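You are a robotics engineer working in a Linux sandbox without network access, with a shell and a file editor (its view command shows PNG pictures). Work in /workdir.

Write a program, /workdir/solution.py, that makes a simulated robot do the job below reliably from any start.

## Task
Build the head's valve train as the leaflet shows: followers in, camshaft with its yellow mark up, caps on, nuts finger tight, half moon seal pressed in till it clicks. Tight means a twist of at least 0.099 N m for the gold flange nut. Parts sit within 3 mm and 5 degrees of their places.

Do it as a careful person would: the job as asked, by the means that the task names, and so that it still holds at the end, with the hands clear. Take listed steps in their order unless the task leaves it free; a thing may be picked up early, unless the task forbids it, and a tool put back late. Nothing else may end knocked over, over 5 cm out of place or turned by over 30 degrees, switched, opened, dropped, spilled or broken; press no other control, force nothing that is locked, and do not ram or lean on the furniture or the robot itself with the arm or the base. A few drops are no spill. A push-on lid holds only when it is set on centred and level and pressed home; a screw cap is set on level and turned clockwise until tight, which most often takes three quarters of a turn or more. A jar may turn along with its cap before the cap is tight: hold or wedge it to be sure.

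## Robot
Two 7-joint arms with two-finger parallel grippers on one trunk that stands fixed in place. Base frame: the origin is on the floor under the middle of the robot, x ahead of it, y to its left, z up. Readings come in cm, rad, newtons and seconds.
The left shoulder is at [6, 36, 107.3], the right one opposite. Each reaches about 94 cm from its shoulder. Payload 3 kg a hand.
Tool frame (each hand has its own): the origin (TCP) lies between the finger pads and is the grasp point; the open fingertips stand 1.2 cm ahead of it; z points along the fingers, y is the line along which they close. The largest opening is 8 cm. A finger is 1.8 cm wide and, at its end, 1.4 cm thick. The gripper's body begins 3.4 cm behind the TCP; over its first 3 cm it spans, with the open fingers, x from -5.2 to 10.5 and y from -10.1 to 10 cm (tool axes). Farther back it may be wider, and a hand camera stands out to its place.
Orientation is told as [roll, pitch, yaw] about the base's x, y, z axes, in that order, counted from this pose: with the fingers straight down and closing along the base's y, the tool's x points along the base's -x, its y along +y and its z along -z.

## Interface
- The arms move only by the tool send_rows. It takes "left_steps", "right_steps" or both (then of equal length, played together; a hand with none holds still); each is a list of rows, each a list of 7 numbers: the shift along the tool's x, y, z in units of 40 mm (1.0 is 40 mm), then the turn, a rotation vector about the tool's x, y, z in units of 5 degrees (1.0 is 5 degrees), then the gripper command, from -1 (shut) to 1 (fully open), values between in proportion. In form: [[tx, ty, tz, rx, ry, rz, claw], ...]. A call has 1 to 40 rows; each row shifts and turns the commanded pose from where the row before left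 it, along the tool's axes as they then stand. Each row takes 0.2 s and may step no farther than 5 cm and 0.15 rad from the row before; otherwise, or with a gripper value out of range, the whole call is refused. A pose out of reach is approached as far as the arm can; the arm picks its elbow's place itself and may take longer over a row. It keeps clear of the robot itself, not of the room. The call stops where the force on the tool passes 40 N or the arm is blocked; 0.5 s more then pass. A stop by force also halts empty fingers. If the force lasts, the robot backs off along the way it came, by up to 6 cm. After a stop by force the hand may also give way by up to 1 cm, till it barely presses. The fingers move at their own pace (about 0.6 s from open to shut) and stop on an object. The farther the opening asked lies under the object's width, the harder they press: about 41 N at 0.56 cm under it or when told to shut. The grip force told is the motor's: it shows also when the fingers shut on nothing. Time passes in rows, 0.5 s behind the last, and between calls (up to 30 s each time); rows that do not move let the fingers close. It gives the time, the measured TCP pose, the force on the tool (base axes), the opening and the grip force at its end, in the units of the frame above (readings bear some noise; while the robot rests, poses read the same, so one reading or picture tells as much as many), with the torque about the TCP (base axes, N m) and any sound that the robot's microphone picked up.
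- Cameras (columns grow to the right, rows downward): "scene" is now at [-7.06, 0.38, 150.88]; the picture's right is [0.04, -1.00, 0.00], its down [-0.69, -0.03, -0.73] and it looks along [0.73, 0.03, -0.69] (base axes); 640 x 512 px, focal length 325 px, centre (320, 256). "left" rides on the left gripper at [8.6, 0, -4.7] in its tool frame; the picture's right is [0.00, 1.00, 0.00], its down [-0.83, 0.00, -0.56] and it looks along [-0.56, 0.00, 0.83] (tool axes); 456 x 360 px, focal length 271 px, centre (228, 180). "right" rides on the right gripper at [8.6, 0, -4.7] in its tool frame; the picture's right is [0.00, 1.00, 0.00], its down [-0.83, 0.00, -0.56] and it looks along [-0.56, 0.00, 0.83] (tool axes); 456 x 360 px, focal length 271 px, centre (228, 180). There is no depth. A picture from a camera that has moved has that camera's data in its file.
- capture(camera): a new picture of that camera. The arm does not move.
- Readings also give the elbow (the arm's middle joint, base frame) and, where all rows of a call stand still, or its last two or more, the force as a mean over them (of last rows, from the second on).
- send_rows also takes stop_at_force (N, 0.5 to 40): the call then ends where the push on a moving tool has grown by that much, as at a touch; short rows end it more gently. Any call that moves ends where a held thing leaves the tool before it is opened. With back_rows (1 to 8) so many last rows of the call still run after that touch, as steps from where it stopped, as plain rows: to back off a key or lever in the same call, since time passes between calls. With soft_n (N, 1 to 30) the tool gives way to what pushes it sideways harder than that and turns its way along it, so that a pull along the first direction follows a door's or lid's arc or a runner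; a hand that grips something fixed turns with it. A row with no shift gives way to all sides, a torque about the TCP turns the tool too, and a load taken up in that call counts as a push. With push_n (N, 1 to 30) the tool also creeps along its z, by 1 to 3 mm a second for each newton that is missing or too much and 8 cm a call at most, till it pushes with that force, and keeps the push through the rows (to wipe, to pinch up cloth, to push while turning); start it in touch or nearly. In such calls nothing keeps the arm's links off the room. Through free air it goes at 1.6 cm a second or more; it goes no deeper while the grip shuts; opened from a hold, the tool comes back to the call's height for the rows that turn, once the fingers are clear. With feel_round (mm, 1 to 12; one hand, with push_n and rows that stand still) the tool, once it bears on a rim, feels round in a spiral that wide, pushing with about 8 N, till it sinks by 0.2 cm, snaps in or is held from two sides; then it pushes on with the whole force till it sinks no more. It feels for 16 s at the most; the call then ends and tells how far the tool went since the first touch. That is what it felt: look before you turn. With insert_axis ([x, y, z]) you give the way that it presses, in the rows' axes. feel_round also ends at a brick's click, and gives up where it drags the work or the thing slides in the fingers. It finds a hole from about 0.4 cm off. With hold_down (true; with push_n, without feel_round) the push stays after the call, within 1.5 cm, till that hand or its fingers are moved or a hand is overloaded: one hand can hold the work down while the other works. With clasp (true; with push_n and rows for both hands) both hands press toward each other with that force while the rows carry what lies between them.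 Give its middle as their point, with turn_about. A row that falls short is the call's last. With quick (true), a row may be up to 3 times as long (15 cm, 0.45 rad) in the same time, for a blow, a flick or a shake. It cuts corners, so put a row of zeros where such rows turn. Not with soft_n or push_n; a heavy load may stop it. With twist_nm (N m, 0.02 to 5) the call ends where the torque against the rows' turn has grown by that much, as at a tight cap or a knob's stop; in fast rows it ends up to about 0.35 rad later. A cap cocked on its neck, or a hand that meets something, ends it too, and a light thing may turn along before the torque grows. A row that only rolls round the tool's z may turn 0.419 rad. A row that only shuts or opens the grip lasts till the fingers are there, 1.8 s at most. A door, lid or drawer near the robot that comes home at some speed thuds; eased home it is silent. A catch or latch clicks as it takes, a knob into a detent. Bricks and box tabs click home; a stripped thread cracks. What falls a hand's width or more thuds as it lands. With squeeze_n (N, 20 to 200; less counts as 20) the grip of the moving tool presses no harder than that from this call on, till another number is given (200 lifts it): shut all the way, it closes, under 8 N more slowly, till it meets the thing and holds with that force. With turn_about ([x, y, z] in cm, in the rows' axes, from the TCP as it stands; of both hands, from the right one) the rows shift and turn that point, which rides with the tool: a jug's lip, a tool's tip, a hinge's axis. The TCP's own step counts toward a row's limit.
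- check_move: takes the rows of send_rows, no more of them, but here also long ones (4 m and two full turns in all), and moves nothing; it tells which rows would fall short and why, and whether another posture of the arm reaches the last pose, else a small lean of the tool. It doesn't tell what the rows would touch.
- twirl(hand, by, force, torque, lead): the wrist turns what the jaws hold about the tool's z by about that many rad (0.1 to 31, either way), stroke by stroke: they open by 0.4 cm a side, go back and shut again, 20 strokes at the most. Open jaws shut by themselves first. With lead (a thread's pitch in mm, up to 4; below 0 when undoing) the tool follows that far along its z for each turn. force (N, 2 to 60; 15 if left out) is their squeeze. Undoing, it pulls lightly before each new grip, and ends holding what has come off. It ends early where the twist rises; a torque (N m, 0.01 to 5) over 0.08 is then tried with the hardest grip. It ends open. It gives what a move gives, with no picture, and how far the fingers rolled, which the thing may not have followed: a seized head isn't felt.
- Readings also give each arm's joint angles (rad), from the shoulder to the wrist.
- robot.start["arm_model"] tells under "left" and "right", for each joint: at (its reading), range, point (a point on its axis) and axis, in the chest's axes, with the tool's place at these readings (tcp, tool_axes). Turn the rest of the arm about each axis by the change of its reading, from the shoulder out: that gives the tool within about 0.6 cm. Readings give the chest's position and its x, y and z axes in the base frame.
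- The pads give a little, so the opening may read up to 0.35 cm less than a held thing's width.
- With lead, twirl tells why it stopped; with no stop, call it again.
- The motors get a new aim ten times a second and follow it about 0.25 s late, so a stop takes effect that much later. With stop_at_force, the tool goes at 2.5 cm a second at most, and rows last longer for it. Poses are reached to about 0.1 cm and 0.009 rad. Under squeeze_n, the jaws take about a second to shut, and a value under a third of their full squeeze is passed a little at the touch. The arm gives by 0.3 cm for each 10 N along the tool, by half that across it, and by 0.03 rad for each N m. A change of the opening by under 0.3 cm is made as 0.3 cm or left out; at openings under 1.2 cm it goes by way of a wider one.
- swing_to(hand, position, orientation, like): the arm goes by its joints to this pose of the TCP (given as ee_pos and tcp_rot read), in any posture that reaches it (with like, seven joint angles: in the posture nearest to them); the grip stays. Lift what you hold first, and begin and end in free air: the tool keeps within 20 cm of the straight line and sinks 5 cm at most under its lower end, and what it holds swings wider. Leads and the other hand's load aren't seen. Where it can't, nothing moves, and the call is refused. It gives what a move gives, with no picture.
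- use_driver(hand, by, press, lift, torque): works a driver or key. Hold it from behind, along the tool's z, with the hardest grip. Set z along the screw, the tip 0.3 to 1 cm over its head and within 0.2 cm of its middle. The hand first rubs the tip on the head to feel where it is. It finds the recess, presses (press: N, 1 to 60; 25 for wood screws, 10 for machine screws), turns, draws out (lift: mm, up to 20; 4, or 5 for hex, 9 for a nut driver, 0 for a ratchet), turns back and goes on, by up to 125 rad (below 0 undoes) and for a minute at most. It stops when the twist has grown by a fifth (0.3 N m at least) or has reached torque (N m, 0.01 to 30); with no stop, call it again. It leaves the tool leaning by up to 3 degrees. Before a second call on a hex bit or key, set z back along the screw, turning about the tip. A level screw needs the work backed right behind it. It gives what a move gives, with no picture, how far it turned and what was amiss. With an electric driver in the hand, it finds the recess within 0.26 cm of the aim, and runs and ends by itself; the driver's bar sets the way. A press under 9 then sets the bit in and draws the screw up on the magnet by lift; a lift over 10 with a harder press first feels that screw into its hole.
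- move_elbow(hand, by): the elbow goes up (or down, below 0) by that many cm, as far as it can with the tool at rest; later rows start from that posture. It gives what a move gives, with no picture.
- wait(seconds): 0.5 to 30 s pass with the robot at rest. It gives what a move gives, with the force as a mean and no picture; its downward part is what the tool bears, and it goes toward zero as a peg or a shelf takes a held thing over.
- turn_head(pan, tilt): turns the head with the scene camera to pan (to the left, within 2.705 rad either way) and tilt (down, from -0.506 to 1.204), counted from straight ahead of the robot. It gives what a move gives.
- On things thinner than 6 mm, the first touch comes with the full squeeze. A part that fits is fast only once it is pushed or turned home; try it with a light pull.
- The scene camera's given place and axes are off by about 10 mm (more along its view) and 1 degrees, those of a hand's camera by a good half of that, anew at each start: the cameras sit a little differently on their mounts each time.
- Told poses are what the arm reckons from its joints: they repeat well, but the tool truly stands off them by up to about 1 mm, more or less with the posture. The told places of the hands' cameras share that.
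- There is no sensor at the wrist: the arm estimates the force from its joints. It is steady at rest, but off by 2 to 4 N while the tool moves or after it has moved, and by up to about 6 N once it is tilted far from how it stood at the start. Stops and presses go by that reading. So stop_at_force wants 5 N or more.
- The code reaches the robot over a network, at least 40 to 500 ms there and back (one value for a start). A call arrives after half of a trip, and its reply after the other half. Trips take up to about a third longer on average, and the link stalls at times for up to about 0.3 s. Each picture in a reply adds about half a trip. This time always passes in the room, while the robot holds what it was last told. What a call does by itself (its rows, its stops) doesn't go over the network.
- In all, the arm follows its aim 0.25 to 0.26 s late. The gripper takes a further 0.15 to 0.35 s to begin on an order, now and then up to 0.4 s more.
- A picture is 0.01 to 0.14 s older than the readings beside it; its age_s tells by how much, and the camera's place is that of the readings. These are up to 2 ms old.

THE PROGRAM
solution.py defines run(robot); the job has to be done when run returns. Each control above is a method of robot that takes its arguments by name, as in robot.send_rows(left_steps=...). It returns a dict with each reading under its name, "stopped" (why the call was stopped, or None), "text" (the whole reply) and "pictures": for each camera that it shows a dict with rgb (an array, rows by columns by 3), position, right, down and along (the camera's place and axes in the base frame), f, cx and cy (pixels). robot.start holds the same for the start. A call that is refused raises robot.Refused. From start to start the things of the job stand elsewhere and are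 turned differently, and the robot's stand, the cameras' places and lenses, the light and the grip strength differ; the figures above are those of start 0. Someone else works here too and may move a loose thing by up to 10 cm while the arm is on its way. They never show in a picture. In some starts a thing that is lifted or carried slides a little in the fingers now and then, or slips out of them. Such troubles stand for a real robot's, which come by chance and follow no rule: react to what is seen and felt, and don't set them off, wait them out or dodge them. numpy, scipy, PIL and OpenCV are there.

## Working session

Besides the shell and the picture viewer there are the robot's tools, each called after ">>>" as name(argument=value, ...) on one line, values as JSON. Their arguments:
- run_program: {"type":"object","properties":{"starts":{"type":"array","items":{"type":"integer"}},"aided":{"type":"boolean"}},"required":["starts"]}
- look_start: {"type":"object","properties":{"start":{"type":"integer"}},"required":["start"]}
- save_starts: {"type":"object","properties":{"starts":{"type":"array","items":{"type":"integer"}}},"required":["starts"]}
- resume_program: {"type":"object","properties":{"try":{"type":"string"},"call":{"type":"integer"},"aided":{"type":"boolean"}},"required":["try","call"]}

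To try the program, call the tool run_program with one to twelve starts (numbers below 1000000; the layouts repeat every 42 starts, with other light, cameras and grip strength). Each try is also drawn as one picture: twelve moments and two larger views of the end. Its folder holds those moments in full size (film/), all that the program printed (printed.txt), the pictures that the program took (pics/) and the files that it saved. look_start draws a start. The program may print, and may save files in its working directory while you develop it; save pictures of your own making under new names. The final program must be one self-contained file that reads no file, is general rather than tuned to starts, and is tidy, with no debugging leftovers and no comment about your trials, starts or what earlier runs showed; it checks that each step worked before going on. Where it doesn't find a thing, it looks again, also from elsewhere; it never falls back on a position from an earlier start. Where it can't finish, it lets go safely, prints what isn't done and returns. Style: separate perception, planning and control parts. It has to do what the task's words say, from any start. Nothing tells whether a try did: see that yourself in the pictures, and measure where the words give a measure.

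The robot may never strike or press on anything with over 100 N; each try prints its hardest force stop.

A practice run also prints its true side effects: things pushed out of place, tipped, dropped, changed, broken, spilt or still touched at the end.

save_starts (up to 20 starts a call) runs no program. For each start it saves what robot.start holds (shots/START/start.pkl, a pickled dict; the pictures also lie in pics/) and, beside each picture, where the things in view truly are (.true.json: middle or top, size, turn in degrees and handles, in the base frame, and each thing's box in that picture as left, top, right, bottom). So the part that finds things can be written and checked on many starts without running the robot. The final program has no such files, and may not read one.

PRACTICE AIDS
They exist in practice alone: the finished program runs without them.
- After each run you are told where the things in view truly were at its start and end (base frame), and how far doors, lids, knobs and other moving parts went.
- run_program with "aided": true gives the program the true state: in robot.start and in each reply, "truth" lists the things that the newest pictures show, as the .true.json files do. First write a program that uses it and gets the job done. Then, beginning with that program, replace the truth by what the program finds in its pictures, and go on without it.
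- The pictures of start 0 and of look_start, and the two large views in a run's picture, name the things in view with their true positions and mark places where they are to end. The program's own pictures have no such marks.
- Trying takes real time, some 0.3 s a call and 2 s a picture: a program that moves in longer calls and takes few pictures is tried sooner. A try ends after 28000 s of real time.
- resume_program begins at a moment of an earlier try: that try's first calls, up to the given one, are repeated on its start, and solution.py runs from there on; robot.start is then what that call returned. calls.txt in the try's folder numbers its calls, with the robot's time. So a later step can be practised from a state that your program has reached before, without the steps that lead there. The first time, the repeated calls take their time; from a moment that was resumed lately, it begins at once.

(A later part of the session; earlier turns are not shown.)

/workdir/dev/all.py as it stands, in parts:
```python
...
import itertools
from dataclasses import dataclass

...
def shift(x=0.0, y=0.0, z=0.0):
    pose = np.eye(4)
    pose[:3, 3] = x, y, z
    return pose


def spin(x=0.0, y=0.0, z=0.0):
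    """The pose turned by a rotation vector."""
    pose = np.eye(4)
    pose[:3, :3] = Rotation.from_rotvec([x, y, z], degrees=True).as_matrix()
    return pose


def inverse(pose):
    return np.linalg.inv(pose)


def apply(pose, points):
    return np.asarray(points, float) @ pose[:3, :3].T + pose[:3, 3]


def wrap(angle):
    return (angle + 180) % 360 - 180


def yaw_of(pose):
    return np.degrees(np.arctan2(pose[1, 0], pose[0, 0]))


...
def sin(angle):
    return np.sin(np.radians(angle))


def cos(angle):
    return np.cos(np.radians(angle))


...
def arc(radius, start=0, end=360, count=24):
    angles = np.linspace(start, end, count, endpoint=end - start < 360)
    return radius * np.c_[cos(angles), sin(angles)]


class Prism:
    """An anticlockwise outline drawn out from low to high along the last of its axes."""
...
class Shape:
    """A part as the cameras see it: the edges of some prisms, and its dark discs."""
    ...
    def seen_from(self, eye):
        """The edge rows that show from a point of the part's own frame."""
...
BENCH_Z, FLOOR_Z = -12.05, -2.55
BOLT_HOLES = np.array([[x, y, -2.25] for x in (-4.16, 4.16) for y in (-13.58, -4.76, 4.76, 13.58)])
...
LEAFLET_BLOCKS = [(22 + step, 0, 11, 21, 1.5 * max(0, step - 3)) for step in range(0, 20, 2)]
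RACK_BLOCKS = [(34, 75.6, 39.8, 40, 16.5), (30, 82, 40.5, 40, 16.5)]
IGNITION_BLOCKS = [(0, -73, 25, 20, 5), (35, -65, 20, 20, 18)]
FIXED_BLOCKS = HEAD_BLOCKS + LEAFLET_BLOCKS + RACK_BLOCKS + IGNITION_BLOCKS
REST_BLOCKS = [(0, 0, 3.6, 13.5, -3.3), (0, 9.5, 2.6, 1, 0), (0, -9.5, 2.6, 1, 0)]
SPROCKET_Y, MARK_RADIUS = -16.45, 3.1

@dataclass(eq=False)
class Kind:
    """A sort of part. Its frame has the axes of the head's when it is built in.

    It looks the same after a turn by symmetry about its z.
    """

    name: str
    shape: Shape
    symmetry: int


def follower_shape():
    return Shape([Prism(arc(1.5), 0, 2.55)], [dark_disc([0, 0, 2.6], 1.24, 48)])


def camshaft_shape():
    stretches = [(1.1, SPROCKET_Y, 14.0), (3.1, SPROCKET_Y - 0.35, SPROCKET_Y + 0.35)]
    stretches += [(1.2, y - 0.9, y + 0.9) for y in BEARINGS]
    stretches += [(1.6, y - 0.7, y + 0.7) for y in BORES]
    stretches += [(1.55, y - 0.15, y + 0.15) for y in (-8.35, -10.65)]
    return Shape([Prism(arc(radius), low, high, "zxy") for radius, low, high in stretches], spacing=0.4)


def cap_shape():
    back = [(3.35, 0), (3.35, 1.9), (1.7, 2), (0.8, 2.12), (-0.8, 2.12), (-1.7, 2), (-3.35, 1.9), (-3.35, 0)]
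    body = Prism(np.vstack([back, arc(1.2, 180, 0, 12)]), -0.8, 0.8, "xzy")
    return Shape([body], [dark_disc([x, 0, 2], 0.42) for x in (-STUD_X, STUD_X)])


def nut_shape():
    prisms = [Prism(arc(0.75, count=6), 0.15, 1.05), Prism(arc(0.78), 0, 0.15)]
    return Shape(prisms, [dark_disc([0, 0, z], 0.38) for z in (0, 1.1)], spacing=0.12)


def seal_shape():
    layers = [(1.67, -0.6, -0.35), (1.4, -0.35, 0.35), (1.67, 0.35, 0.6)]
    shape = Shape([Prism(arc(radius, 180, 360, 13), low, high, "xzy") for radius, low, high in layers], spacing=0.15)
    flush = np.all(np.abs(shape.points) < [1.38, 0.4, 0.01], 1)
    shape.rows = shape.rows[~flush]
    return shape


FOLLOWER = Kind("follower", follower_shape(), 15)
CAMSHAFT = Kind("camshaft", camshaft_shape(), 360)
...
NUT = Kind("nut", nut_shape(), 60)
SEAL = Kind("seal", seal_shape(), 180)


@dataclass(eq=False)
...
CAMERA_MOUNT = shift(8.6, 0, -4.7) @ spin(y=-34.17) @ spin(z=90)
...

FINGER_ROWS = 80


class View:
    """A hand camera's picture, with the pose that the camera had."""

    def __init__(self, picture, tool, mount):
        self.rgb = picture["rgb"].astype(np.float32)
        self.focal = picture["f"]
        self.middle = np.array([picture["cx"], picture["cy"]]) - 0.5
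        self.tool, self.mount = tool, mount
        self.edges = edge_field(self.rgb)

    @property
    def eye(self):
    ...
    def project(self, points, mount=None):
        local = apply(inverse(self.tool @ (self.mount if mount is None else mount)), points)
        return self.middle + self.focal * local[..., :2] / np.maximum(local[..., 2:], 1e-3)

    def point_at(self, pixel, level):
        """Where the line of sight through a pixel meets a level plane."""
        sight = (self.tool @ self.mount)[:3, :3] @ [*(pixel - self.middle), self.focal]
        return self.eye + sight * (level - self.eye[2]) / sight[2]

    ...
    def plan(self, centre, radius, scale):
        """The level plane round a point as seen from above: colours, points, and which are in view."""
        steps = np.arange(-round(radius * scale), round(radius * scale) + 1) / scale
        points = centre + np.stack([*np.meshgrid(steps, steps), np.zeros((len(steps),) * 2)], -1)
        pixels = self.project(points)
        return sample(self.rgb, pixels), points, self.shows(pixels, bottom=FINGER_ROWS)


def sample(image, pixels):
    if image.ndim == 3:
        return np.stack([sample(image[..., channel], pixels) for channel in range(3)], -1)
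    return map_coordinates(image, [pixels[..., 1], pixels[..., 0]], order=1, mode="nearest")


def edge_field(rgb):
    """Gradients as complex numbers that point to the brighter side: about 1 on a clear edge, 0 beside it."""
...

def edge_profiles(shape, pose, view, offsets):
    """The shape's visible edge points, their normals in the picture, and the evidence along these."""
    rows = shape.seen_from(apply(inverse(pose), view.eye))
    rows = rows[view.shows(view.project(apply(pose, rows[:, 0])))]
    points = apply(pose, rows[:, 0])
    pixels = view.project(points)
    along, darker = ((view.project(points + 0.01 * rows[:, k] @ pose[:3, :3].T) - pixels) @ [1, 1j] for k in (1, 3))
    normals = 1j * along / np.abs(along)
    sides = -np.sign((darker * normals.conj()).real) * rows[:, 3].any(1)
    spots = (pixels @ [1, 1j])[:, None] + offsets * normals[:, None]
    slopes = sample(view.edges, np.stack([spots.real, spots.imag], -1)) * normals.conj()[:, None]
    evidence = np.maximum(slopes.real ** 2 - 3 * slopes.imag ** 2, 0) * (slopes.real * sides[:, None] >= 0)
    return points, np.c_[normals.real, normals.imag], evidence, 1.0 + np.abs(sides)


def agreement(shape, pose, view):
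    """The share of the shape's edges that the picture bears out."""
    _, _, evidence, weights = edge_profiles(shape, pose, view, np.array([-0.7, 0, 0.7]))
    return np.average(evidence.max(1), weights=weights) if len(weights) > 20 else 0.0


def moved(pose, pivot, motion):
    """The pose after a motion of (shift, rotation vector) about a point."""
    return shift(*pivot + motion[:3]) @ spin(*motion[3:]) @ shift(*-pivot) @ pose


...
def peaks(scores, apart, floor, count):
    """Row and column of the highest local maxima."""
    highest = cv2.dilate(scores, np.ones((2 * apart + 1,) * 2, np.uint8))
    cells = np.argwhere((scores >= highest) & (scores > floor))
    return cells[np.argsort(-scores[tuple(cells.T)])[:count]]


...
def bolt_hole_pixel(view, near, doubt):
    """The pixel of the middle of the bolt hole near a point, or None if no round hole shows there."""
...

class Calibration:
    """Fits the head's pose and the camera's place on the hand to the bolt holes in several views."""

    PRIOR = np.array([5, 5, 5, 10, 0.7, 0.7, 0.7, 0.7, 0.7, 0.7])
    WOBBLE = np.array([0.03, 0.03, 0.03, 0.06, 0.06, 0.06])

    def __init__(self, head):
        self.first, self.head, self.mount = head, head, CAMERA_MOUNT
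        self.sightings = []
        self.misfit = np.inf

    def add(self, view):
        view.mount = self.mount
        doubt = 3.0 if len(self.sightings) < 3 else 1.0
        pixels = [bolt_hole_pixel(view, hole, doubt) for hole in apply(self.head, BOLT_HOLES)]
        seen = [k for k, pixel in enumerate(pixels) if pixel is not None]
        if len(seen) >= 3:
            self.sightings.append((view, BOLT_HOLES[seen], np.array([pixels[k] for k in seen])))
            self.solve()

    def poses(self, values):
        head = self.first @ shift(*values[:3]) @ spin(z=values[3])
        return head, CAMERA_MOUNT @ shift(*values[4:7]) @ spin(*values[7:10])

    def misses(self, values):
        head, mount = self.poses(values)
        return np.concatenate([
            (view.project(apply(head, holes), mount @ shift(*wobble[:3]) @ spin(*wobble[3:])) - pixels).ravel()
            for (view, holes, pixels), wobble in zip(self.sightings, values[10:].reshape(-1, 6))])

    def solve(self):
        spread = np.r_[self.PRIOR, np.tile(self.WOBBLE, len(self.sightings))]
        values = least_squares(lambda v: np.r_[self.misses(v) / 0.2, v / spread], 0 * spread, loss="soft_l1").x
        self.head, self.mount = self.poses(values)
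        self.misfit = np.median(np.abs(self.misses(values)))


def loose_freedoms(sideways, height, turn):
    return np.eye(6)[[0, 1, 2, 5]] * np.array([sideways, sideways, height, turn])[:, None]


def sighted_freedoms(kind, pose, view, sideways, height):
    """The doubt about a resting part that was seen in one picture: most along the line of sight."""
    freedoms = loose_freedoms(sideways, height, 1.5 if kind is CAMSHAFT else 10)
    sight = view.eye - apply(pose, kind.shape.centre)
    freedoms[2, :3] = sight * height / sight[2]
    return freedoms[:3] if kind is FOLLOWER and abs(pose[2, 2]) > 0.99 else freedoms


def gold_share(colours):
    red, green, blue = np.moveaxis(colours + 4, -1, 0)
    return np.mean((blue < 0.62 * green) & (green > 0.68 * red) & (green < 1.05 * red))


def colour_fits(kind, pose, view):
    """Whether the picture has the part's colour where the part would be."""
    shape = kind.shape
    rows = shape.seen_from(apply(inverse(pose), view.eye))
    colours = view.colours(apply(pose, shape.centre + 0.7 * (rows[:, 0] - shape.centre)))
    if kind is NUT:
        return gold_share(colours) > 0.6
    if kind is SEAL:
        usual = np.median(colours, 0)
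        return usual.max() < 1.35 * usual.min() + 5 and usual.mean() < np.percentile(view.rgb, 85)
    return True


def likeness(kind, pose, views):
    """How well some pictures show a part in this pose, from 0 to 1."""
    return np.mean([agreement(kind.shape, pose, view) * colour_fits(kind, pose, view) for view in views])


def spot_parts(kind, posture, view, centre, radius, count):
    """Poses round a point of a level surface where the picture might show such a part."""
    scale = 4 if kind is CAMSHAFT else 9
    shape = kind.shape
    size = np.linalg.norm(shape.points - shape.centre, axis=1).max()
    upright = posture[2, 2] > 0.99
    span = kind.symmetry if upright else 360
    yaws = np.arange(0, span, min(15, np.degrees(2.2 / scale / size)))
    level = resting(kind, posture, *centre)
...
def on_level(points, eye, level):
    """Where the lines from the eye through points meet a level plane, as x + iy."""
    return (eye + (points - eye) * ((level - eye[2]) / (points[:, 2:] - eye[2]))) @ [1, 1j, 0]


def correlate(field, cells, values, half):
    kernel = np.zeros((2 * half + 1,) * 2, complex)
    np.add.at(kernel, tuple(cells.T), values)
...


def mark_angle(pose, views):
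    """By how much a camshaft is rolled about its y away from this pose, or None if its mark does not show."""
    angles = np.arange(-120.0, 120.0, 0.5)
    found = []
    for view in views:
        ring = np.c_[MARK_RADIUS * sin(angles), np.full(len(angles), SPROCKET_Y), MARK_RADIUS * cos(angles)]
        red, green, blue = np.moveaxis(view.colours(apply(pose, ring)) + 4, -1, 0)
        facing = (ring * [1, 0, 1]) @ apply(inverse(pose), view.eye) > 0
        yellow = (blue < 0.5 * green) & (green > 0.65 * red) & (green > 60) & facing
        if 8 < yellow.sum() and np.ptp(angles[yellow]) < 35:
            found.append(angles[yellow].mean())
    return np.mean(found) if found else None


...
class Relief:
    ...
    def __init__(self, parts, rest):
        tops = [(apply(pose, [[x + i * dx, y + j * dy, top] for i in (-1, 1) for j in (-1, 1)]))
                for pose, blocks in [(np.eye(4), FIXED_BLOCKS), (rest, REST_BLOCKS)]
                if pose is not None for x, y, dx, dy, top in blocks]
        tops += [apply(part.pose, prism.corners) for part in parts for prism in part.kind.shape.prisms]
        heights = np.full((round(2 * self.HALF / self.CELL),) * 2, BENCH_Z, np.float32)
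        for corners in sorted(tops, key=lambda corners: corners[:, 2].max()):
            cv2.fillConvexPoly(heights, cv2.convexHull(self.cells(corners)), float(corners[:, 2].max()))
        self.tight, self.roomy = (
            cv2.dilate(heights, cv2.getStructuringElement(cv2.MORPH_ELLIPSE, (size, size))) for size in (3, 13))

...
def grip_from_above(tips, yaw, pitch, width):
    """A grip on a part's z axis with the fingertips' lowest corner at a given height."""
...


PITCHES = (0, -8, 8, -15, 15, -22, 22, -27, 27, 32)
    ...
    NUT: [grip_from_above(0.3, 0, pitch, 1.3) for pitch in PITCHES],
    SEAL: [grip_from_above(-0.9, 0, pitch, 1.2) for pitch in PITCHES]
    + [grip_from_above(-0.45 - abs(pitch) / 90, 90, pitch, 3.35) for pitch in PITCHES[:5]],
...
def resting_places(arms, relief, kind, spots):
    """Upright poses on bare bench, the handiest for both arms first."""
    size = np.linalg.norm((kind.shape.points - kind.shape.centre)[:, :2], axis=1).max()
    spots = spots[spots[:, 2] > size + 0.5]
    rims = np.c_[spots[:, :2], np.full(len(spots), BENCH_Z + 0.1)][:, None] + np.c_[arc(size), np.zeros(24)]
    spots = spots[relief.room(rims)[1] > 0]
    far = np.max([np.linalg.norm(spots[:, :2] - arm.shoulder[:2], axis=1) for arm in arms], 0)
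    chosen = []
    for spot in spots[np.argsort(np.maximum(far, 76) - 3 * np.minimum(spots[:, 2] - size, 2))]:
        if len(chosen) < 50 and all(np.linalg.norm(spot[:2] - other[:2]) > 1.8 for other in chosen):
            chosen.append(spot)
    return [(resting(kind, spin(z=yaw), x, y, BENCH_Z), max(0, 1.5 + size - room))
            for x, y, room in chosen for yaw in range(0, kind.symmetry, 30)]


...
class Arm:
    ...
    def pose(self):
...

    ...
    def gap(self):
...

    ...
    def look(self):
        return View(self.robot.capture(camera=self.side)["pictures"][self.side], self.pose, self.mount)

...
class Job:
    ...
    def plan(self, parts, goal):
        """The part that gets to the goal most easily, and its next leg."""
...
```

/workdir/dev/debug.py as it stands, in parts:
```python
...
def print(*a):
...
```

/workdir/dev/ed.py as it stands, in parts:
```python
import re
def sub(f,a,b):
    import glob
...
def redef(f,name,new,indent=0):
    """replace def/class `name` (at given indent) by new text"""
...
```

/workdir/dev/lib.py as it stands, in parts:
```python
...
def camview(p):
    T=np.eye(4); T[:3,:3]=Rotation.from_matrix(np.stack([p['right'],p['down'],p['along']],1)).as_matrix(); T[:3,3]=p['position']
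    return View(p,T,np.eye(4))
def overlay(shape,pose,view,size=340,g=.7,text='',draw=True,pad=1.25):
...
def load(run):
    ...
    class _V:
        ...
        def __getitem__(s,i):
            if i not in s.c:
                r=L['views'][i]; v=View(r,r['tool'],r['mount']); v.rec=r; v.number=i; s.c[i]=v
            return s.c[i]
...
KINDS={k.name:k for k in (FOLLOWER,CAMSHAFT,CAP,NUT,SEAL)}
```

View /workdir/view/a.png

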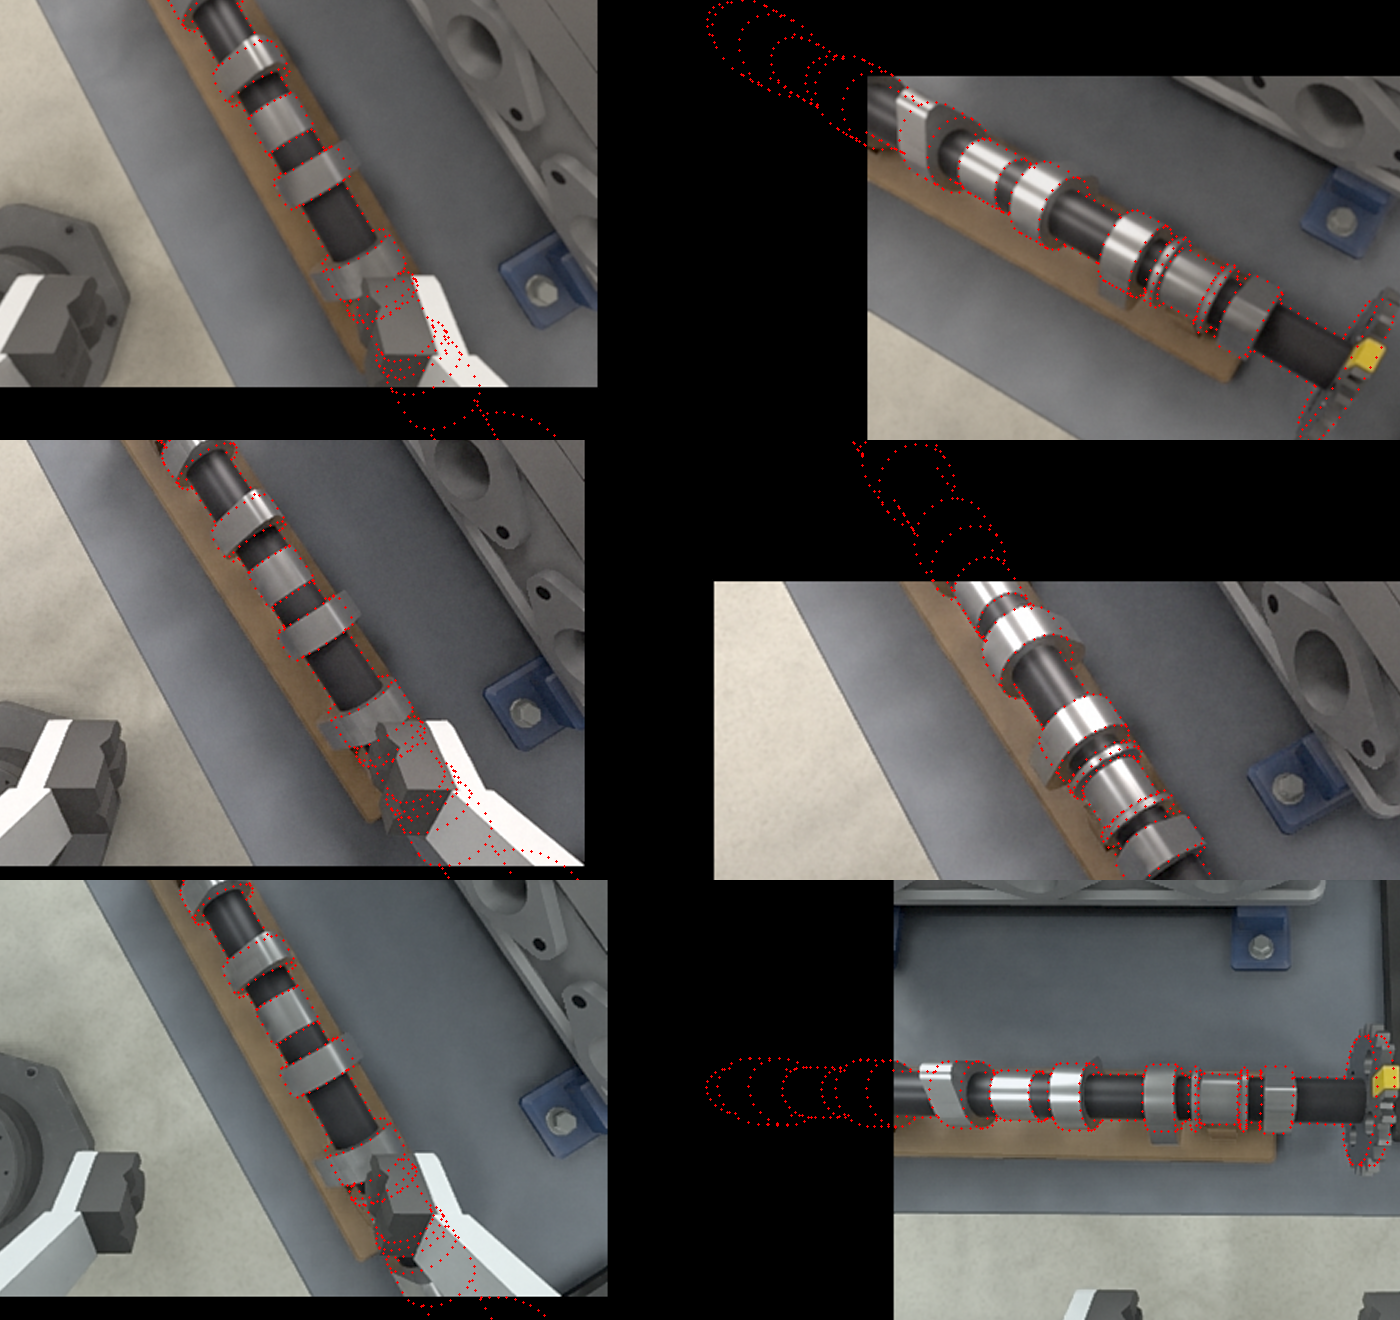

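```bash
cd /workdir && python - <<'EOF'
exec(open('/workdir/dev/ed.py').read())
sub('a_',"from dataclasses import dataclass","from dataclasses import dataclass, replace")
redef('b_','seal_shape','''
def seal_shape(cradled=False):
    layers = [(1.67, -0.66, -0.35), (1.4, -0.55, 0.55), (1.67, 0.35, 0.66)]
    prisms = [Prism(arc(radius, 180, 360, 13), low, high, "xzy") for radius, low, high in layers]
    if cradled:
        block = [(-2.42, -0.84), (-2.42, -1.75), (2.42, -1.75), (2.42, -0.84)]
        prisms.append(Prism(np.vstack([block, arc(1.67, 330, 210, 9)]), -0.7, 0.7, "xzy"))
    shape = Shape(prisms, spacing=0.15)
    flush = np.all(np.abs(shape.points) < [1.38, 0.6, 0.01], 1) | (np.abs(np.abs(shape.points[:, 1]) - 0.55) < 1e-6)
    shape.rows = shape.rows[~flush]
    return shape
''')
sub('b_','''SEAL = Kind("seal", seal_shape(), 180)
''','''SEAL = Kind("seal", seal_shape(), 180)
CRADLED_SEAL = seal_shape(cradled=True)
''')
redef('b_','Part','''
@dataclass(eq=False)
class Part:
    """One part. Its clarity tells how well the pictures showed it when it was found."""

    kind: Kind
    pose: np.ndarray
    cradled: bool = False
    fitted: bool = False
    clarity: float = 0.0

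    @property
    def shape(self):
        return CRADLED_SEAL if self.cradled else self.kind.shape

    @property
    def centre(self):
        return apply(self.pose, self.shape.centre)

    @property
    def foot(self):
        return apply(self.pose, self.shape.points)[:, 2].min()

    @property
    def upright(self):
        return self.pose[2, 2] > cos(12)

    def at(self, pose):
        return replace(self, pose=pose)

    def resting(self, x, y, level, yaw=0.0):
        """The part turned by a yaw and set on a level surface with its middle over x, y."""
        turned = self.at(spin(z=yaw) @ self.pose)
        return self.at(shift(x - turned.centre[0], y - turned.centre[1], level - turned.foot) @ turned.pose)
''')
redef('b_','resting','')
sub('b_','''RACK_BLOCKS = [(34, 75.6, 39.8, 40, 16.5), (30, 82, 40.5, 40, 16.5)]
''','''RACK_POSE, RACK_BLOCKS = shift(-4.4, 36.8) @ spin(z=8), [(37, 16.5, 38, 17.5, 16.5)]
''')
sub('b_',"HEAD_BLOCKS + LEAFLET_BLOCKS + RACK_BLOCKS + IGNITION_BLOCKS","HEAD_BLOCKS + LEAFLET_BLOCKS + IGNITION_BLOCKS")
sub('e_',"[(np.eye(4), FIXED_BLOCKS), (rest, REST_BLOCKS)]","[(np.eye(4), FIXED_BLOCKS), (RACK_POSE, RACK_BLOCKS), (rest, REST_BLOCKS)]")
sub('e_',"for prism in part.kind.shape.prisms]","for prism in part.shape.prisms]")
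# --- views
sub('c_','''FINGER_ROWS = 80


''','')
sub('c_','''    """A hand camera's picture, with the pose that the camera had."""

    def __init__(self, picture, tool, mount):''','''    """A hand camera's picture, with the poses of the tool and the camera and the fingers' gap."""

    def __init__(self, picture, tool, mount, gap):''')
sub('c_',"self.tool, self.mount = tool, mount","self.tool, self.mount, self.gap = tool, mount, gap")
redef('c_','point_at','',4)
redef('c_','shows','''
    def shows(self, points, margin=2):
        """Which points are in the picture and not behind the fingers."""
        pixels = self.project(points)
        shown = np.all((pixels >= margin) & (pixels < np.array(self.rgb.shape[1::-1]) - margin), -1)
        eye = self.mount[:3, 3]
        sights = apply(inverse(self.tool), points) - eye
        for face in (1.0, -1.0):
            share = (face - eye[0]) / np.minimum(sights[..., 0], -1e-3)
            _, y, z = np.moveaxis(eye + share[..., None] * sights, -1, 0)
            shown &= (share > 1) | (z > 1.35) | (np.abs(y) < self.gap / 2 - 0.05)
        return shown
''',4)
sub('c_','''        pixels = self.project(points)
        return sample(self.rgb, pixels), points, self.shows(pixels, bottom=FINGER_ROWS)''','''        return self.colours(points), points, self.shows(points)''')
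redef('c_','edge_profiles','''
def visible_rows(part, view):
    return part.shape.seen_from(apply(inverse(part.pose), view.eye))


def edge_profiles(part, view, offsets):
    """The part's visible edge points, their normals in the picture, and the evidence along these."""
    rows = visible_rows(part, view)
    rows = rows[view.shows(apply(part.pose, rows[:, 0]))]
    points = apply(part.pose, rows[:, 0])
    pixels = view.project(points)
    along, darker = ((view.project(apply(part.pose, rows[:, 0] + 0.01 * rows[:, k])) - pixels) @ [1, 1j] for k in (1, 3))
    normals = 1j * along / np.abs(along)
    sides = -np.sign((darker * normals.conj()).real) * rows[:, 3].any(1)
    spots = (pixels @ [1, 1j])[:, None] + offsets * normals[:, None]
    slopes = sample(view.edges, np.stack([spots.real, spots.imag], -1)) * normals.conj()[:, None]
    evidence = np.maximum(slopes.real ** 2 - 3 * slopes.imag ** 2, 0) * (slopes.real * sides[:, None] >= 0)
    return points, np.c_[normals.real, normals.imag], evidence, 1.0 + np.abs(sides)
''')
redef('c_','agreement','''
def agreement(part, view):
    """The share of the part's edges that the picture bears out."""
    _, _, evidence, weights = edge_profiles(part, view, np.array([-0.7, 0, 0.7]))
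    enough = len(weights) > len(visible_rows(part, view)) * (0.2 if part.kind is CAMSHAFT else 0.5)
    return np.average(evidence.max(1), weights=weights) if enough else 0.0
''')
redef('c_','align','''
def align(part, views, freedoms):
    """Fits a part to the pictures; each freedom is a motion as large as the doubt about it."""
    freedoms = np.array(freedoms, float)
    offsets = np.arange(-24, 24.1, 0.5)
    trials = np.random.default_rng(0).uniform(-1, 1, (2500, len(freedoms)))
    for width in (1, 0.5, 0.25, 0.1, 0.04):
        votes = np.zeros(len(trials))
        for view in views:
            points, normals, evidence, weights = edge_profiles(part, view, offsets)
            if len(points) == 0:
                continue
            steps = [view.project(apply(moved(np.eye(4), part.centre, 0.01 * motion), points)) for motion in freedoms]
            gains = 100 * width * np.sum((np.array(steps) - view.project(points)) * normals, 2)
            blur = np.sqrt(np.mean(gains ** 2) * len(freedoms)) / len(trials) ** (1 / len(freedoms))
            evidence = gaussian_filter1d(evidence, 0.5 + 2 * blur, axis=1)
            cells = np.clip(np.round(2 * (trials @ gains - offsets[0])).astype(int), 0, len(offsets) - 1)
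            votes += evidence[np.arange(len(points)), cells] @ weights
        best = trials[np.argsort(votes)[-1 if width > 0.2 else -8:]].mean(0)
        part = part.at(moved(part.pose, part.centre, width * best @ freedoms))
    return part
''')
# --- finding
redef('d_','Calibration','''
class Calibration:
    """Fits the head's pose and the camera's place on the hand to the bolt holes in several views."""

    PRIOR = np.array([5, 5, 5, 10, 0.7, 0.7, 0.7, 0.7, 0.7, 0.7])
    WOBBLE = np.array([0.03, 0.03, 0.03, 0.06, 0.06, 0.06])

    def __init__(self):
        self.head, self.mount = np.eye(4), CAMERA_MOUNT
        self.middle, self.prior = np.zeros(10), self.PRIOR.copy()
        self.sightings = []
        self.misfit = np.inf

    def add(self, view):
        view.mount = self.mount
        doubt = 3.0 if len(self.sightings) < 3 else 1.0
        pixels = [bolt_hole_pixel(view, hole, doubt) for hole in apply(self.head, BOLT_HOLES)]
        seen = [k for k, pixel in enumerate(pixels) if pixel is not None]
        if len(seen) >= 3:
            self.sightings.append((view, BOLT_HOLES[seen], np.array([pixels[k] for k in seen])))
            self.solve()

    def fix_height(self, height):
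        """Takes in the head's height as a touch has told it."""
        self.middle[2], self.prior[2] = height, 0.02
        self.solve()

    @staticmethod
    def poses(values):
        return shift(*values[:3]) @ spin(z=values[3]), CAMERA_MOUNT @ shift(*values[4:7]) @ spin(*values[7:10])

    def misses(self, values):
        head, mount = self.poses(values)
        return np.concatenate([
            (view.project(apply(head, holes), mount @ shift(*wobble[:3]) @ spin(*wobble[3:])) - pixels).ravel()
            for (view, holes, pixels), wobble in zip(self.sightings, values[10:].reshape(-1, 6))])

    def solve(self):
        spread = np.r_[self.prior, np.tile(self.WOBBLE, len(self.sightings))]
        middle = np.r_[self.middle, np.zeros(6 * len(self.sightings))]
        fit = least_squares(lambda v: np.r_[self.misses(v) / 0.2, (v - middle) / spread], middle, loss="soft_l1")
        self.head, self.mount = self.poses(fit.x)
        self.misfit = np.median(np.abs(self.misses(fit.x)))
''')
redef('d_','sighted_freedoms','''
def sighted_freedoms(part, view, sideways, height):
    """The doubt about a resting part that was seen in one picture: most along the line of sight."""
    freedoms = loose_freedoms(sideways, height, 1.5 if part.kind is CAMSHAFT else 10)
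    sight = view.eye - part.centre
    freedoms[2, :3] = sight * height / sight[2]
    return freedoms[:3] if part.kind is FOLLOWER and abs(part.pose[2, 2]) > 0.99 else freedoms


def held_freedoms(tool):
    """The doubt about a held part: it may slide along the pads and turn between them."""
    x, y, z = tool[:3, :3].T
    none = np.zeros(3)
    return [np.r_[0.5 * x, none], np.r_[0.12 * y, none], np.r_[0.5 * z, none], np.r_[none, 8 * y]]
''')
redef('d_','gold_share','')
redef('d_','colour_fits','''
def colour_fits(part, view):
    """Whether the picture has the part's colours where the part would be."""
    shape = part.shape
    if part.cradled:
        red, green, blue = view.colours(apply(part.pose, [[x, 0, -0.84] for x in (-2.05, 2.05)])).T + 4
        return np.any((red > 1.3 * blue) & (green > 0.6 * red) & (green < 0.95 * red))
    colours = view.colours(apply(part.pose, shape.centre + 0.7 * (visible_rows(part, view)[:, 0] - shape.centre)))
    if part.kind is NUT:
        red, green, blue = colours.T + 4
        return np.mean((blue < 0.62 * green) & (green > 0.68 * red) & (green < 1.05 * red)) > 0.6
    if part.kind is SEAL:
        usual = np.median(colours, 0)
        return usual.max() < 1.35 * usual.min() + 5 and usual.mean() < np.percentile(view.rgb, 85)
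    return True
''')
redef('d_','likeness','''
def likeness(part, views):
    """How well some pictures show a part as it is thought to lie, from 0 to 1."""
    return np.mean([agreement(part, view) * colour_fits(part, view) for view in views])
''')
redef('d_','spot_parts','''
def spot_parts(model, view, centre, radius, count):
    """Where, round a point of a level surface, the picture might show a part in the model's posture."""
    scale = 4 if model.kind is CAMSHAFT else 9
    size = np.linalg.norm(model.shape.points - model.shape.centre, axis=1).max()
    span = model.kind.symmetry if abs(model.pose[2, 2]) > 0.99 else 360
    yaws = np.arange(0, span, min(15, np.degrees(2.2 / scale / size)))
    part = model.resting(*centre)
    level = np.percentile(apply(part.pose, visible_rows(part, view)[:, 0])[:, 2], 70)
    colours, points, shown = view.plan(np.r_[centre[:2], level], radius + size, scale)
    field = edge_field(colours) * shown
    half = int(size * scale * 1.3) + 3
    scores = []
    for yaw in yaws:
        part = model.resting(*centre, yaw)
        rows = visible_rows(part, view)
        spots, ahead, darker = (
            on_level(apply(part.pose, rows[:, 0] + 0.01 * step), view.eye, level) - (centre[0] + 1j * centre[1])
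            for step in (0, rows[:, 1], rows[:, 3]))
        normals = 1j * (ahead - spots) / np.abs(ahead - spots)
        bright = -normals * np.sign(((darker - spots) * normals.conj()).real) * rows[:, 3].any(1)
        cells = np.clip(np.round(np.c_[spots.imag, spots.real] * scale).astype(int) + half, 0, 2 * half)
        score = correlate(field ** 2, cells, normals ** 2, half) + correlate(field, cells, bright, half)
        scores.append(score / (len(rows) + np.abs(bright).sum()))
    best = np.max(scores, 0) * (np.linalg.norm(points[..., :2] - centre[:2], axis=2) < radius)
    return [model.resting(*points[row, column, :2], centre[2], yaws[np.argmax([score[row, column] for score in scores])])
            for row, column in peaks(best.astype(np.float32), scale, 0.05, count)]
''')
sub('e_',"return [(resting(kind, spin(z=yaw), x, y, BENCH_Z), max(0, 1.5 + size - room))","return [(Part(kind, np.eye(4)).resting(x, y, BENCH_Z, yaw).pose, max(0, 1.5 + size - room))")
sub('e_',"[grip_from_above(-0.9, 0, pitch, 1.2) for pitch in PITCHES]","[grip_from_above(-0.85, 0, pitch, 1.3) for pitch in PITCHES]")
sub('f_',"self.pose, self.mount)","self.pose, self.mount, self.gap)")
s=open('/workdir/dev/lib.py').read()
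s=s.replace("View(p,T,np.eye(4))","View(p,T,np.eye(4),99)").replace("View(r,r['tool'],r['mount'])","View(r,r['tool'],r['mount'],r['gap'])")
open('/workdir/dev/lib.py','w').write(s)
EOF
cat > /tmp/t.py <<'EOF'
exec(open('/workdir/dev/lib.py').read())
import time
PTS=[(-7, 23), (-15, -1), (-13, -26), (4, -26)]
res={}
for s in (0,3,7,14,16,20):
    L=load(f'023_start{s}')
    sv=[i for i,r in enumerate(L['views']) if r['ctx'][-1:]==['survey']]
    for i in sv:
        v=L['V'][i]; c=min(PTS,key=lambda p:np.linalg.norm(v.project(np.r_[p,BENCH_Z])-[228,142]))
        for name,model in [(k.name,Part(k,np.eye(4))) for k in KINDS.values()]+[('cradled',Part(SEAL,np.eye(4),True))]:
            if name=='camshaft' and c[1]!=-1 and s!=0: continue
            t=time.time(); k=model.kind
            for p in spot_parts(model,v,np.r_[c,BENCH_Z+.6+.5*(k is CAMSHAFT)],18,3 if k is CAMSHAFT else 10):
                p=align(p,[v],sighted_freedoms(p,v,.3,.7)); sc=likeness(p,[v])
                ok=any(n==k.name and np.linalg.norm((q-p.pose)[:2,3])<.8 and (k is not CAMSHAFT or abs(wrap(yaw_of(q)-yaw_of(p.pose)))<5) for n,q,f in L['parts'])
                res.setdefault(name,[]).append((ok,round(float(sc),2),s,i,np.round(p.centre,1)))
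for n,r in res.items():
    print(n,'true',sorted(x[1] for x in r if x[0])[:40]); print('   false',[x[1:] for x in sorted([x for x in r if not x[0]],key=lambda x:-x[1])[:5]])
EOF
time python /tmp/t.py
```

```text
follower true [0.49, 0.5, 0.51, 0.51, 0.51, 0.52, 0.52, 0.53, 0.53, 0.53, 0.54, 0.54, 0.54, 0.54, 0.56, 0.57, 0.57, 0.57, 0.57, 0.57, 0.58, 0.59, 0.59, 0.59, 0.59, 0.59, 0.61, 0.61, 0.61, 0.62, 0.62, 0.63, 0.64, 0.64, 0.65, 0.66]
   false [(0.34, 0, 16, array([  1.2,  -8.8, -10.8])), (0.32, 3, 16, array([  0.9, -10.2,  -9.3])), (0.26, 0, 13, array([  8.5,  12.7, -11.1])), (0.26, 14, 13, array([ 2.6, 11.6, -9.6])), (0.25, 20, 17, array([ -0.5, -10.8,  -9.1]))]
camshaft true [0.29, 0.3, 0.31, 0.31, 0.31, 0.32]
   false [(0.29, 7, 14, array([-15.6,   1.2,  -7.8])), (0.27, 20, 15, array([-14.6,   3. ,  -7.9])), (0.26, 16, 15, array([-14.7,   1.4,  -7.9])), (0.25, 14, 14, array([-17.8,   1. ,  -7.8])), (0.25, 16, 15, array([-14.2,   8. ,  -7.8]))]
cap true [0.19, 0.6, 0.61, 0.61, 0.62, 0.62, 0.63, 0.63, 0.64, 0.64, 0.64, 0.65, 0.65, 0.65, 0.65, 0.65, 0.65, 0.65, 0.66, 0.66, 0.67, 0.68, 0.69, 0.69, 0.72, 0.72, 0.73, 0.73, 0.74, 0.74, 0.74, 0.76, 0.76, 0.77, 0.77]
   false [(0.53, 20, 17, array([  0.7, -22.2, -11.6])), (0.52, 16, 16, array([ -5.7, -23.4, -11.4])), (0.52, 20, 17, array([ -4.1, -22. , -11.6])), (0.51, 0, 16, array([ -2. , -24.5, -11.4])), (0.51, 0, 16, array([ -6.8, -24.4, -11.3]))]
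nut true [0.4, 0.4, 0.41, 0.41, 0.42, 0.42, 0.43, 0.43, 0.44, 0.44, 0.45, 0.45, 0.45, 0.45, 0.45, 0.45, 0.47, 0.47, 0.48, 0.48, 0.48, 0.48, 0.48, 0.49, 0.49, 0.49, 0.51, 0.51, 0.52, 0.52, 0.53, 0.54, 0.54, 0.54, 0.54, 0.55, 0.56, 0.56, 0.57, 0.58]
   false [(0.27, 3, 14, array([-18. , -17.6, -11.8])), (0.0, 0, 13, array([ -3. ,  12.6, -10.9])), (0.0, 0, 13, array([ -7.7,  11.9, -11.5])), (0.0, 0, 13, array([  3.1,  35.7, -10.4])), (0.0, 0, 13, array([ -5.7,  34.3, -11. ]))]
seal true []
   false [(0.53, 14, 13, array([-9.4, 39.6, -9.6])), (0.48, 0, 13, array([ -5.8,   8. , -10.7])), (0.47, 0, 13, array([ -5.7,  10.5, -10.4])), (0.47, 14, 13, array([-9.6, 35.7, -9.8])), (0.42, 14, 13, array([-9.4, 33.9, -9.6]))]
cradled true [0.4]
   false [(0.44, 20, 14, array([-11. ,  40.6, -10.4])), (0.43, 3, 14, array([-18.2,  -3.2,  -9.5])), (0.41, 3, 14, array([-18. ,  -1.7,  -9.5])), (0.37, 14, 14, array([-19.7,  -4.3, -11. ])), (0.36, 3, 13, array([ -7.3,  33.6, -10.1]))]
real	4m5.045s
user	5m10.900s
sys	0m3.981s
```

```bash
cd /workdir && python - <<'EOF'
exec(open('/workdir/dev/ed.py').read())
redef('c_','agreement','''
def agreement(part, view):
    """The share of the part's edges that the picture bears out; edges of every direction must show."""
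    _, normals, evidence, weights = edge_profiles(part, view, np.array([-0.7, 0, 0.7]))
    if len(weights) < len(visible_rows(part, view)) * (0.2 if part.kind is CAMSHAFT else 0.5):
        return 0.0
    directions = np.c_[cos(np.arange(0, 180, 22.5)), sin(np.arange(0, 180, 22.5))]
    groups = weights * (directions @ normals.T) ** 8
    return np.exp(np.mean(np.log(0.01 + groups @ evidence.max(1) / (groups.sum(1) + 1e-6))))
''')
redef('d_','colour_fits','''
def wooden(colours):
    red, green, blue = np.moveaxis(colours + 4, -1, 0)
    return (red > 1.3 * blue) & (green > 0.6 * red) & (green < 0.92 * red) & (blue > 0.4 * green)


def golden(colours):
    red, green, blue = np.moveaxis(colours + 4, -1, 0)
    return (blue < 0.62 * green) & (green > 0.68 * red) & (green < 1.05 * red)


def colour_fit(part, view):
    """From 0 to 1, how well the picture has the part's colours where the part would be."""
    def colours(points):
        return view.colours(apply(part.pose, points))

    if part.cradled:
        ends = wooden(colours([[x, 0, -0.84] for x in (-2.05, 2.05)]))
        others = wooden(colours([[0, 0, 0], [0, -1.8, -1.75], [0, 1.8, -1.75], [-3.5, 0, -1.75], [3.5, 0, -1.75]]))
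        return ends.any() and not others.any()
    if part.kind is CAMSHAFT:
        return 0.7 if mark_angle(part.pose, view) is None else 1.0
    inner = colours(part.shape.centre + 0.7 * (visible_rows(part, view)[:, 0] - part.shape.centre))
    if part.kind is NUT:
        return golden(inner).mean() > 0.6
    usual = np.median(inner, 0)
    grey = usual.max() < 1.35 * usual.min() + 5
    return grey and (part.kind is not SEAL or usual.mean() < np.percentile(view.rgb, 85))


def likely_places(model, colours, scale):
    """Where in a picture from above the colours allow for such a part."""
    if model.kind is NUT:
        return cv2.blur(golden(colours).astype(np.float32), (scale, scale)) > 0.3
    if model.cradled:
        _, labels, stats, _ = cv2.connectedComponentsWithStats(wooden(colours).astype(np.uint8))
        small = (stats[:, 2:4].max(1) < 7 * scale) & (stats[:, 4] > 0.3 * scale ** 2)
        return cv2.distanceTransform((~small[labels]).astype(np.uint8), cv2.DIST_L2, 3) < 2.2 * scale
    return True
''')
sub('d_',"agreement(part, view) * colour_fits(part, view)","agreement(part, view) * colour_fit(part, view)")
sub('d_','''    best = np.max(scores, 0) * (np.linalg.norm(points[..., :2] - centre[:2], axis=2) < radius)
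''','''    near = np.linalg.norm(points[..., :2] - centre[:2], axis=2) < radius
    best = np.max(scores, 0) * near * likely_places(model, colours, scale)
''')
sub('d_','''        score = correlate(field ** 2, cells, normals ** 2, half) + correlate(field, cells, bright, half)
        scores.append(score / (len(rows) + np.abs(bright).sum()))
''','''        weights = 1 / np.sum((normals[:, None] * normals.conj()).real ** 8, 1)
        score = correlate(field ** 2, cells, weights * normals ** 2, half)
        score += correlate(field, cells, weights * bright, half)
        scores.append(score / (weights @ (1 + np.abs(bright))))
''')
redef('d_','mark_angle','''
def mark_angle(pose, view):
    """By how much a camshaft is rolled about its y away from this pose, or None if its mark does not show."""
    angles = np.arange(-180.0, 180.0, 0.5)
    ring = np.c_[MARK_RADIUS * sin(angles), np.full(len(angles), SPROCKET_Y), MARK_RADIUS * cos(angles)]
    facing = (ring * [1, 0, 1]) @ apply(inverse(pose), view.eye) > 0
    colours = view.colours(apply(pose, ring))
    yellow = golden(colours) & (colours[:, 1] > 50) & facing & view.shows(apply(pose, ring))
    spread = np.mean(np.exp(1j * np.radians(angles[yellow]))) if yellow.sum() > 8 else 0
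    return np.angle(spread, deg=True) if abs(spread) > 0.98 else None
''')
EOF
time python /tmp/t.py
```

```text
follower true [0.5, 0.53, 0.53, 0.53, 0.53, 0.54, 0.54, 0.54, 0.54, 0.55, 0.55, 0.56, 0.56, 0.56, 0.57, 0.58, 0.58, 0.58, 0.59, 0.6, 0.6, 0.6, 0.6, 0.6, 0.6, 0.61, 0.62, 0.63, 0.63, 0.64, 0.64, 0.64, 0.65, 0.66, 0.67, 0.67]
   false [(0.34, 0, 16, array([  1.2,  -8.8, -10.8])), (0.32, 3, 16, array([  0.9, -10.2,  -9.3])), (0.27, 14, 13, array([ 2.6, 11.6, -9.6])), (0.26, 20, 17, array([ -0.5, -10.8,  -9.1])), (0.24, 0, 13, array([  8.5,  12.7, -11.1]))]
camshaft true [0.22, 0.29, 0.29, 0.31, 0.31, 0.33]
   false [(0.2, 7, 14, array([-15.6,   1.2,  -7.8])), (0.19, 20, 15, array([-14.6,   3. ,  -7.9])), (0.18, 14, 14, array([-17.8,   1. ,  -7.8])), (0.18, 16, 15, array([-14.7,   1.4,  -7.9])), (0.17, 14, 14, array([-17.9,  -8.5,  -7.9]))]
cap true [0.21, 0.61, 0.61, 0.63, 0.63, 0.63, 0.63, 0.64, 0.64, 0.64, 0.65, 0.65, 0.65, 0.66, 0.66, 0.66, 0.67, 0.68, 0.68, 0.68, 0.7, 0.7, 0.7, 0.72, 0.73, 0.74, 0.74, 0.74, 0.75, 0.75, 0.75, 0.76, 0.78, 0.78, 0.79]
   false [(0.59, 20, 17, array([  0.7, -22.2, -11.6])), (0.58, 0, 16, array([ -2. , -24.5, -11.4])), (0.58, 16, 16, array([ -5.7, -23.4, -11.4])), (0.58, 20, 17, array([ -4.1, -22. , -11.6])), (0.57, 0, 16, array([ -6.8, -24.4, -11.3]))]
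nut true [0.0, 0.0, 0.42, 0.43, 0.43, 0.44, 0.45, 0.45, 0.45, 0.46, 0.46, 0.46, 0.47, 0.47, 0.48, 0.48, 0.48, 0.48, 0.48, 0.48, 0.49, 0.49, 0.5, 0.5, 0.5, 0.5, 0.5, 0.5, 0.51, 0.52, 0.53, 0.53, 0.53, 0.54, 0.54, 0.54, 0.55, 0.55, 0.56, 0.57]
   false [(0.22, 20, 16, array([-18.5, -13.2, -11.9])), (0.21, 14, 15, array([-17.3, -15.1, -11.5])), (0.2, 16, 16, array([-19.9, -14.3, -11.8])), (0.17, 0, 14, array([-13.9, -17.5, -11.8])), (0.17, 3, 14, array([-18. , -17.2, -11.8]))]
seal true [0.22, 0.24, 0.26, 0.3]
   false [(0.42, 20, 17, array([ -1.4, -22.6, -10.3])), (0.41, 16, 15, array([-15.2,  -2.7,  -9.5])), (0.37, 0, 13, array([-2.4, 34.6, -9.7])), (0.37, 3, 16, array([ -3.9, -22.7, -11.1])), (0.36, 7, 16, array([  3.8, -26.2,  -9.8]))]
cradled true [0.28, 0.29, 0.3, 0.33, 0.33, 0.38]
   false [(0.35, 14, 14, array([-17.9,  -2.9,  -9.6])), (0.32, 7, 14, array([-15.3,  -7. ,  -9.8])), (0.3, 14, 14, array([-17.9,  -1.3, -10.1])), (0.29, 16, 14, array([-13.5,  12.5, -11.6])), (0.28, 7, 14, array([-15.5,  -2. , -10.4]))]
real	4m11.871s
user	5m3.848s
sys	0m4.107s
```

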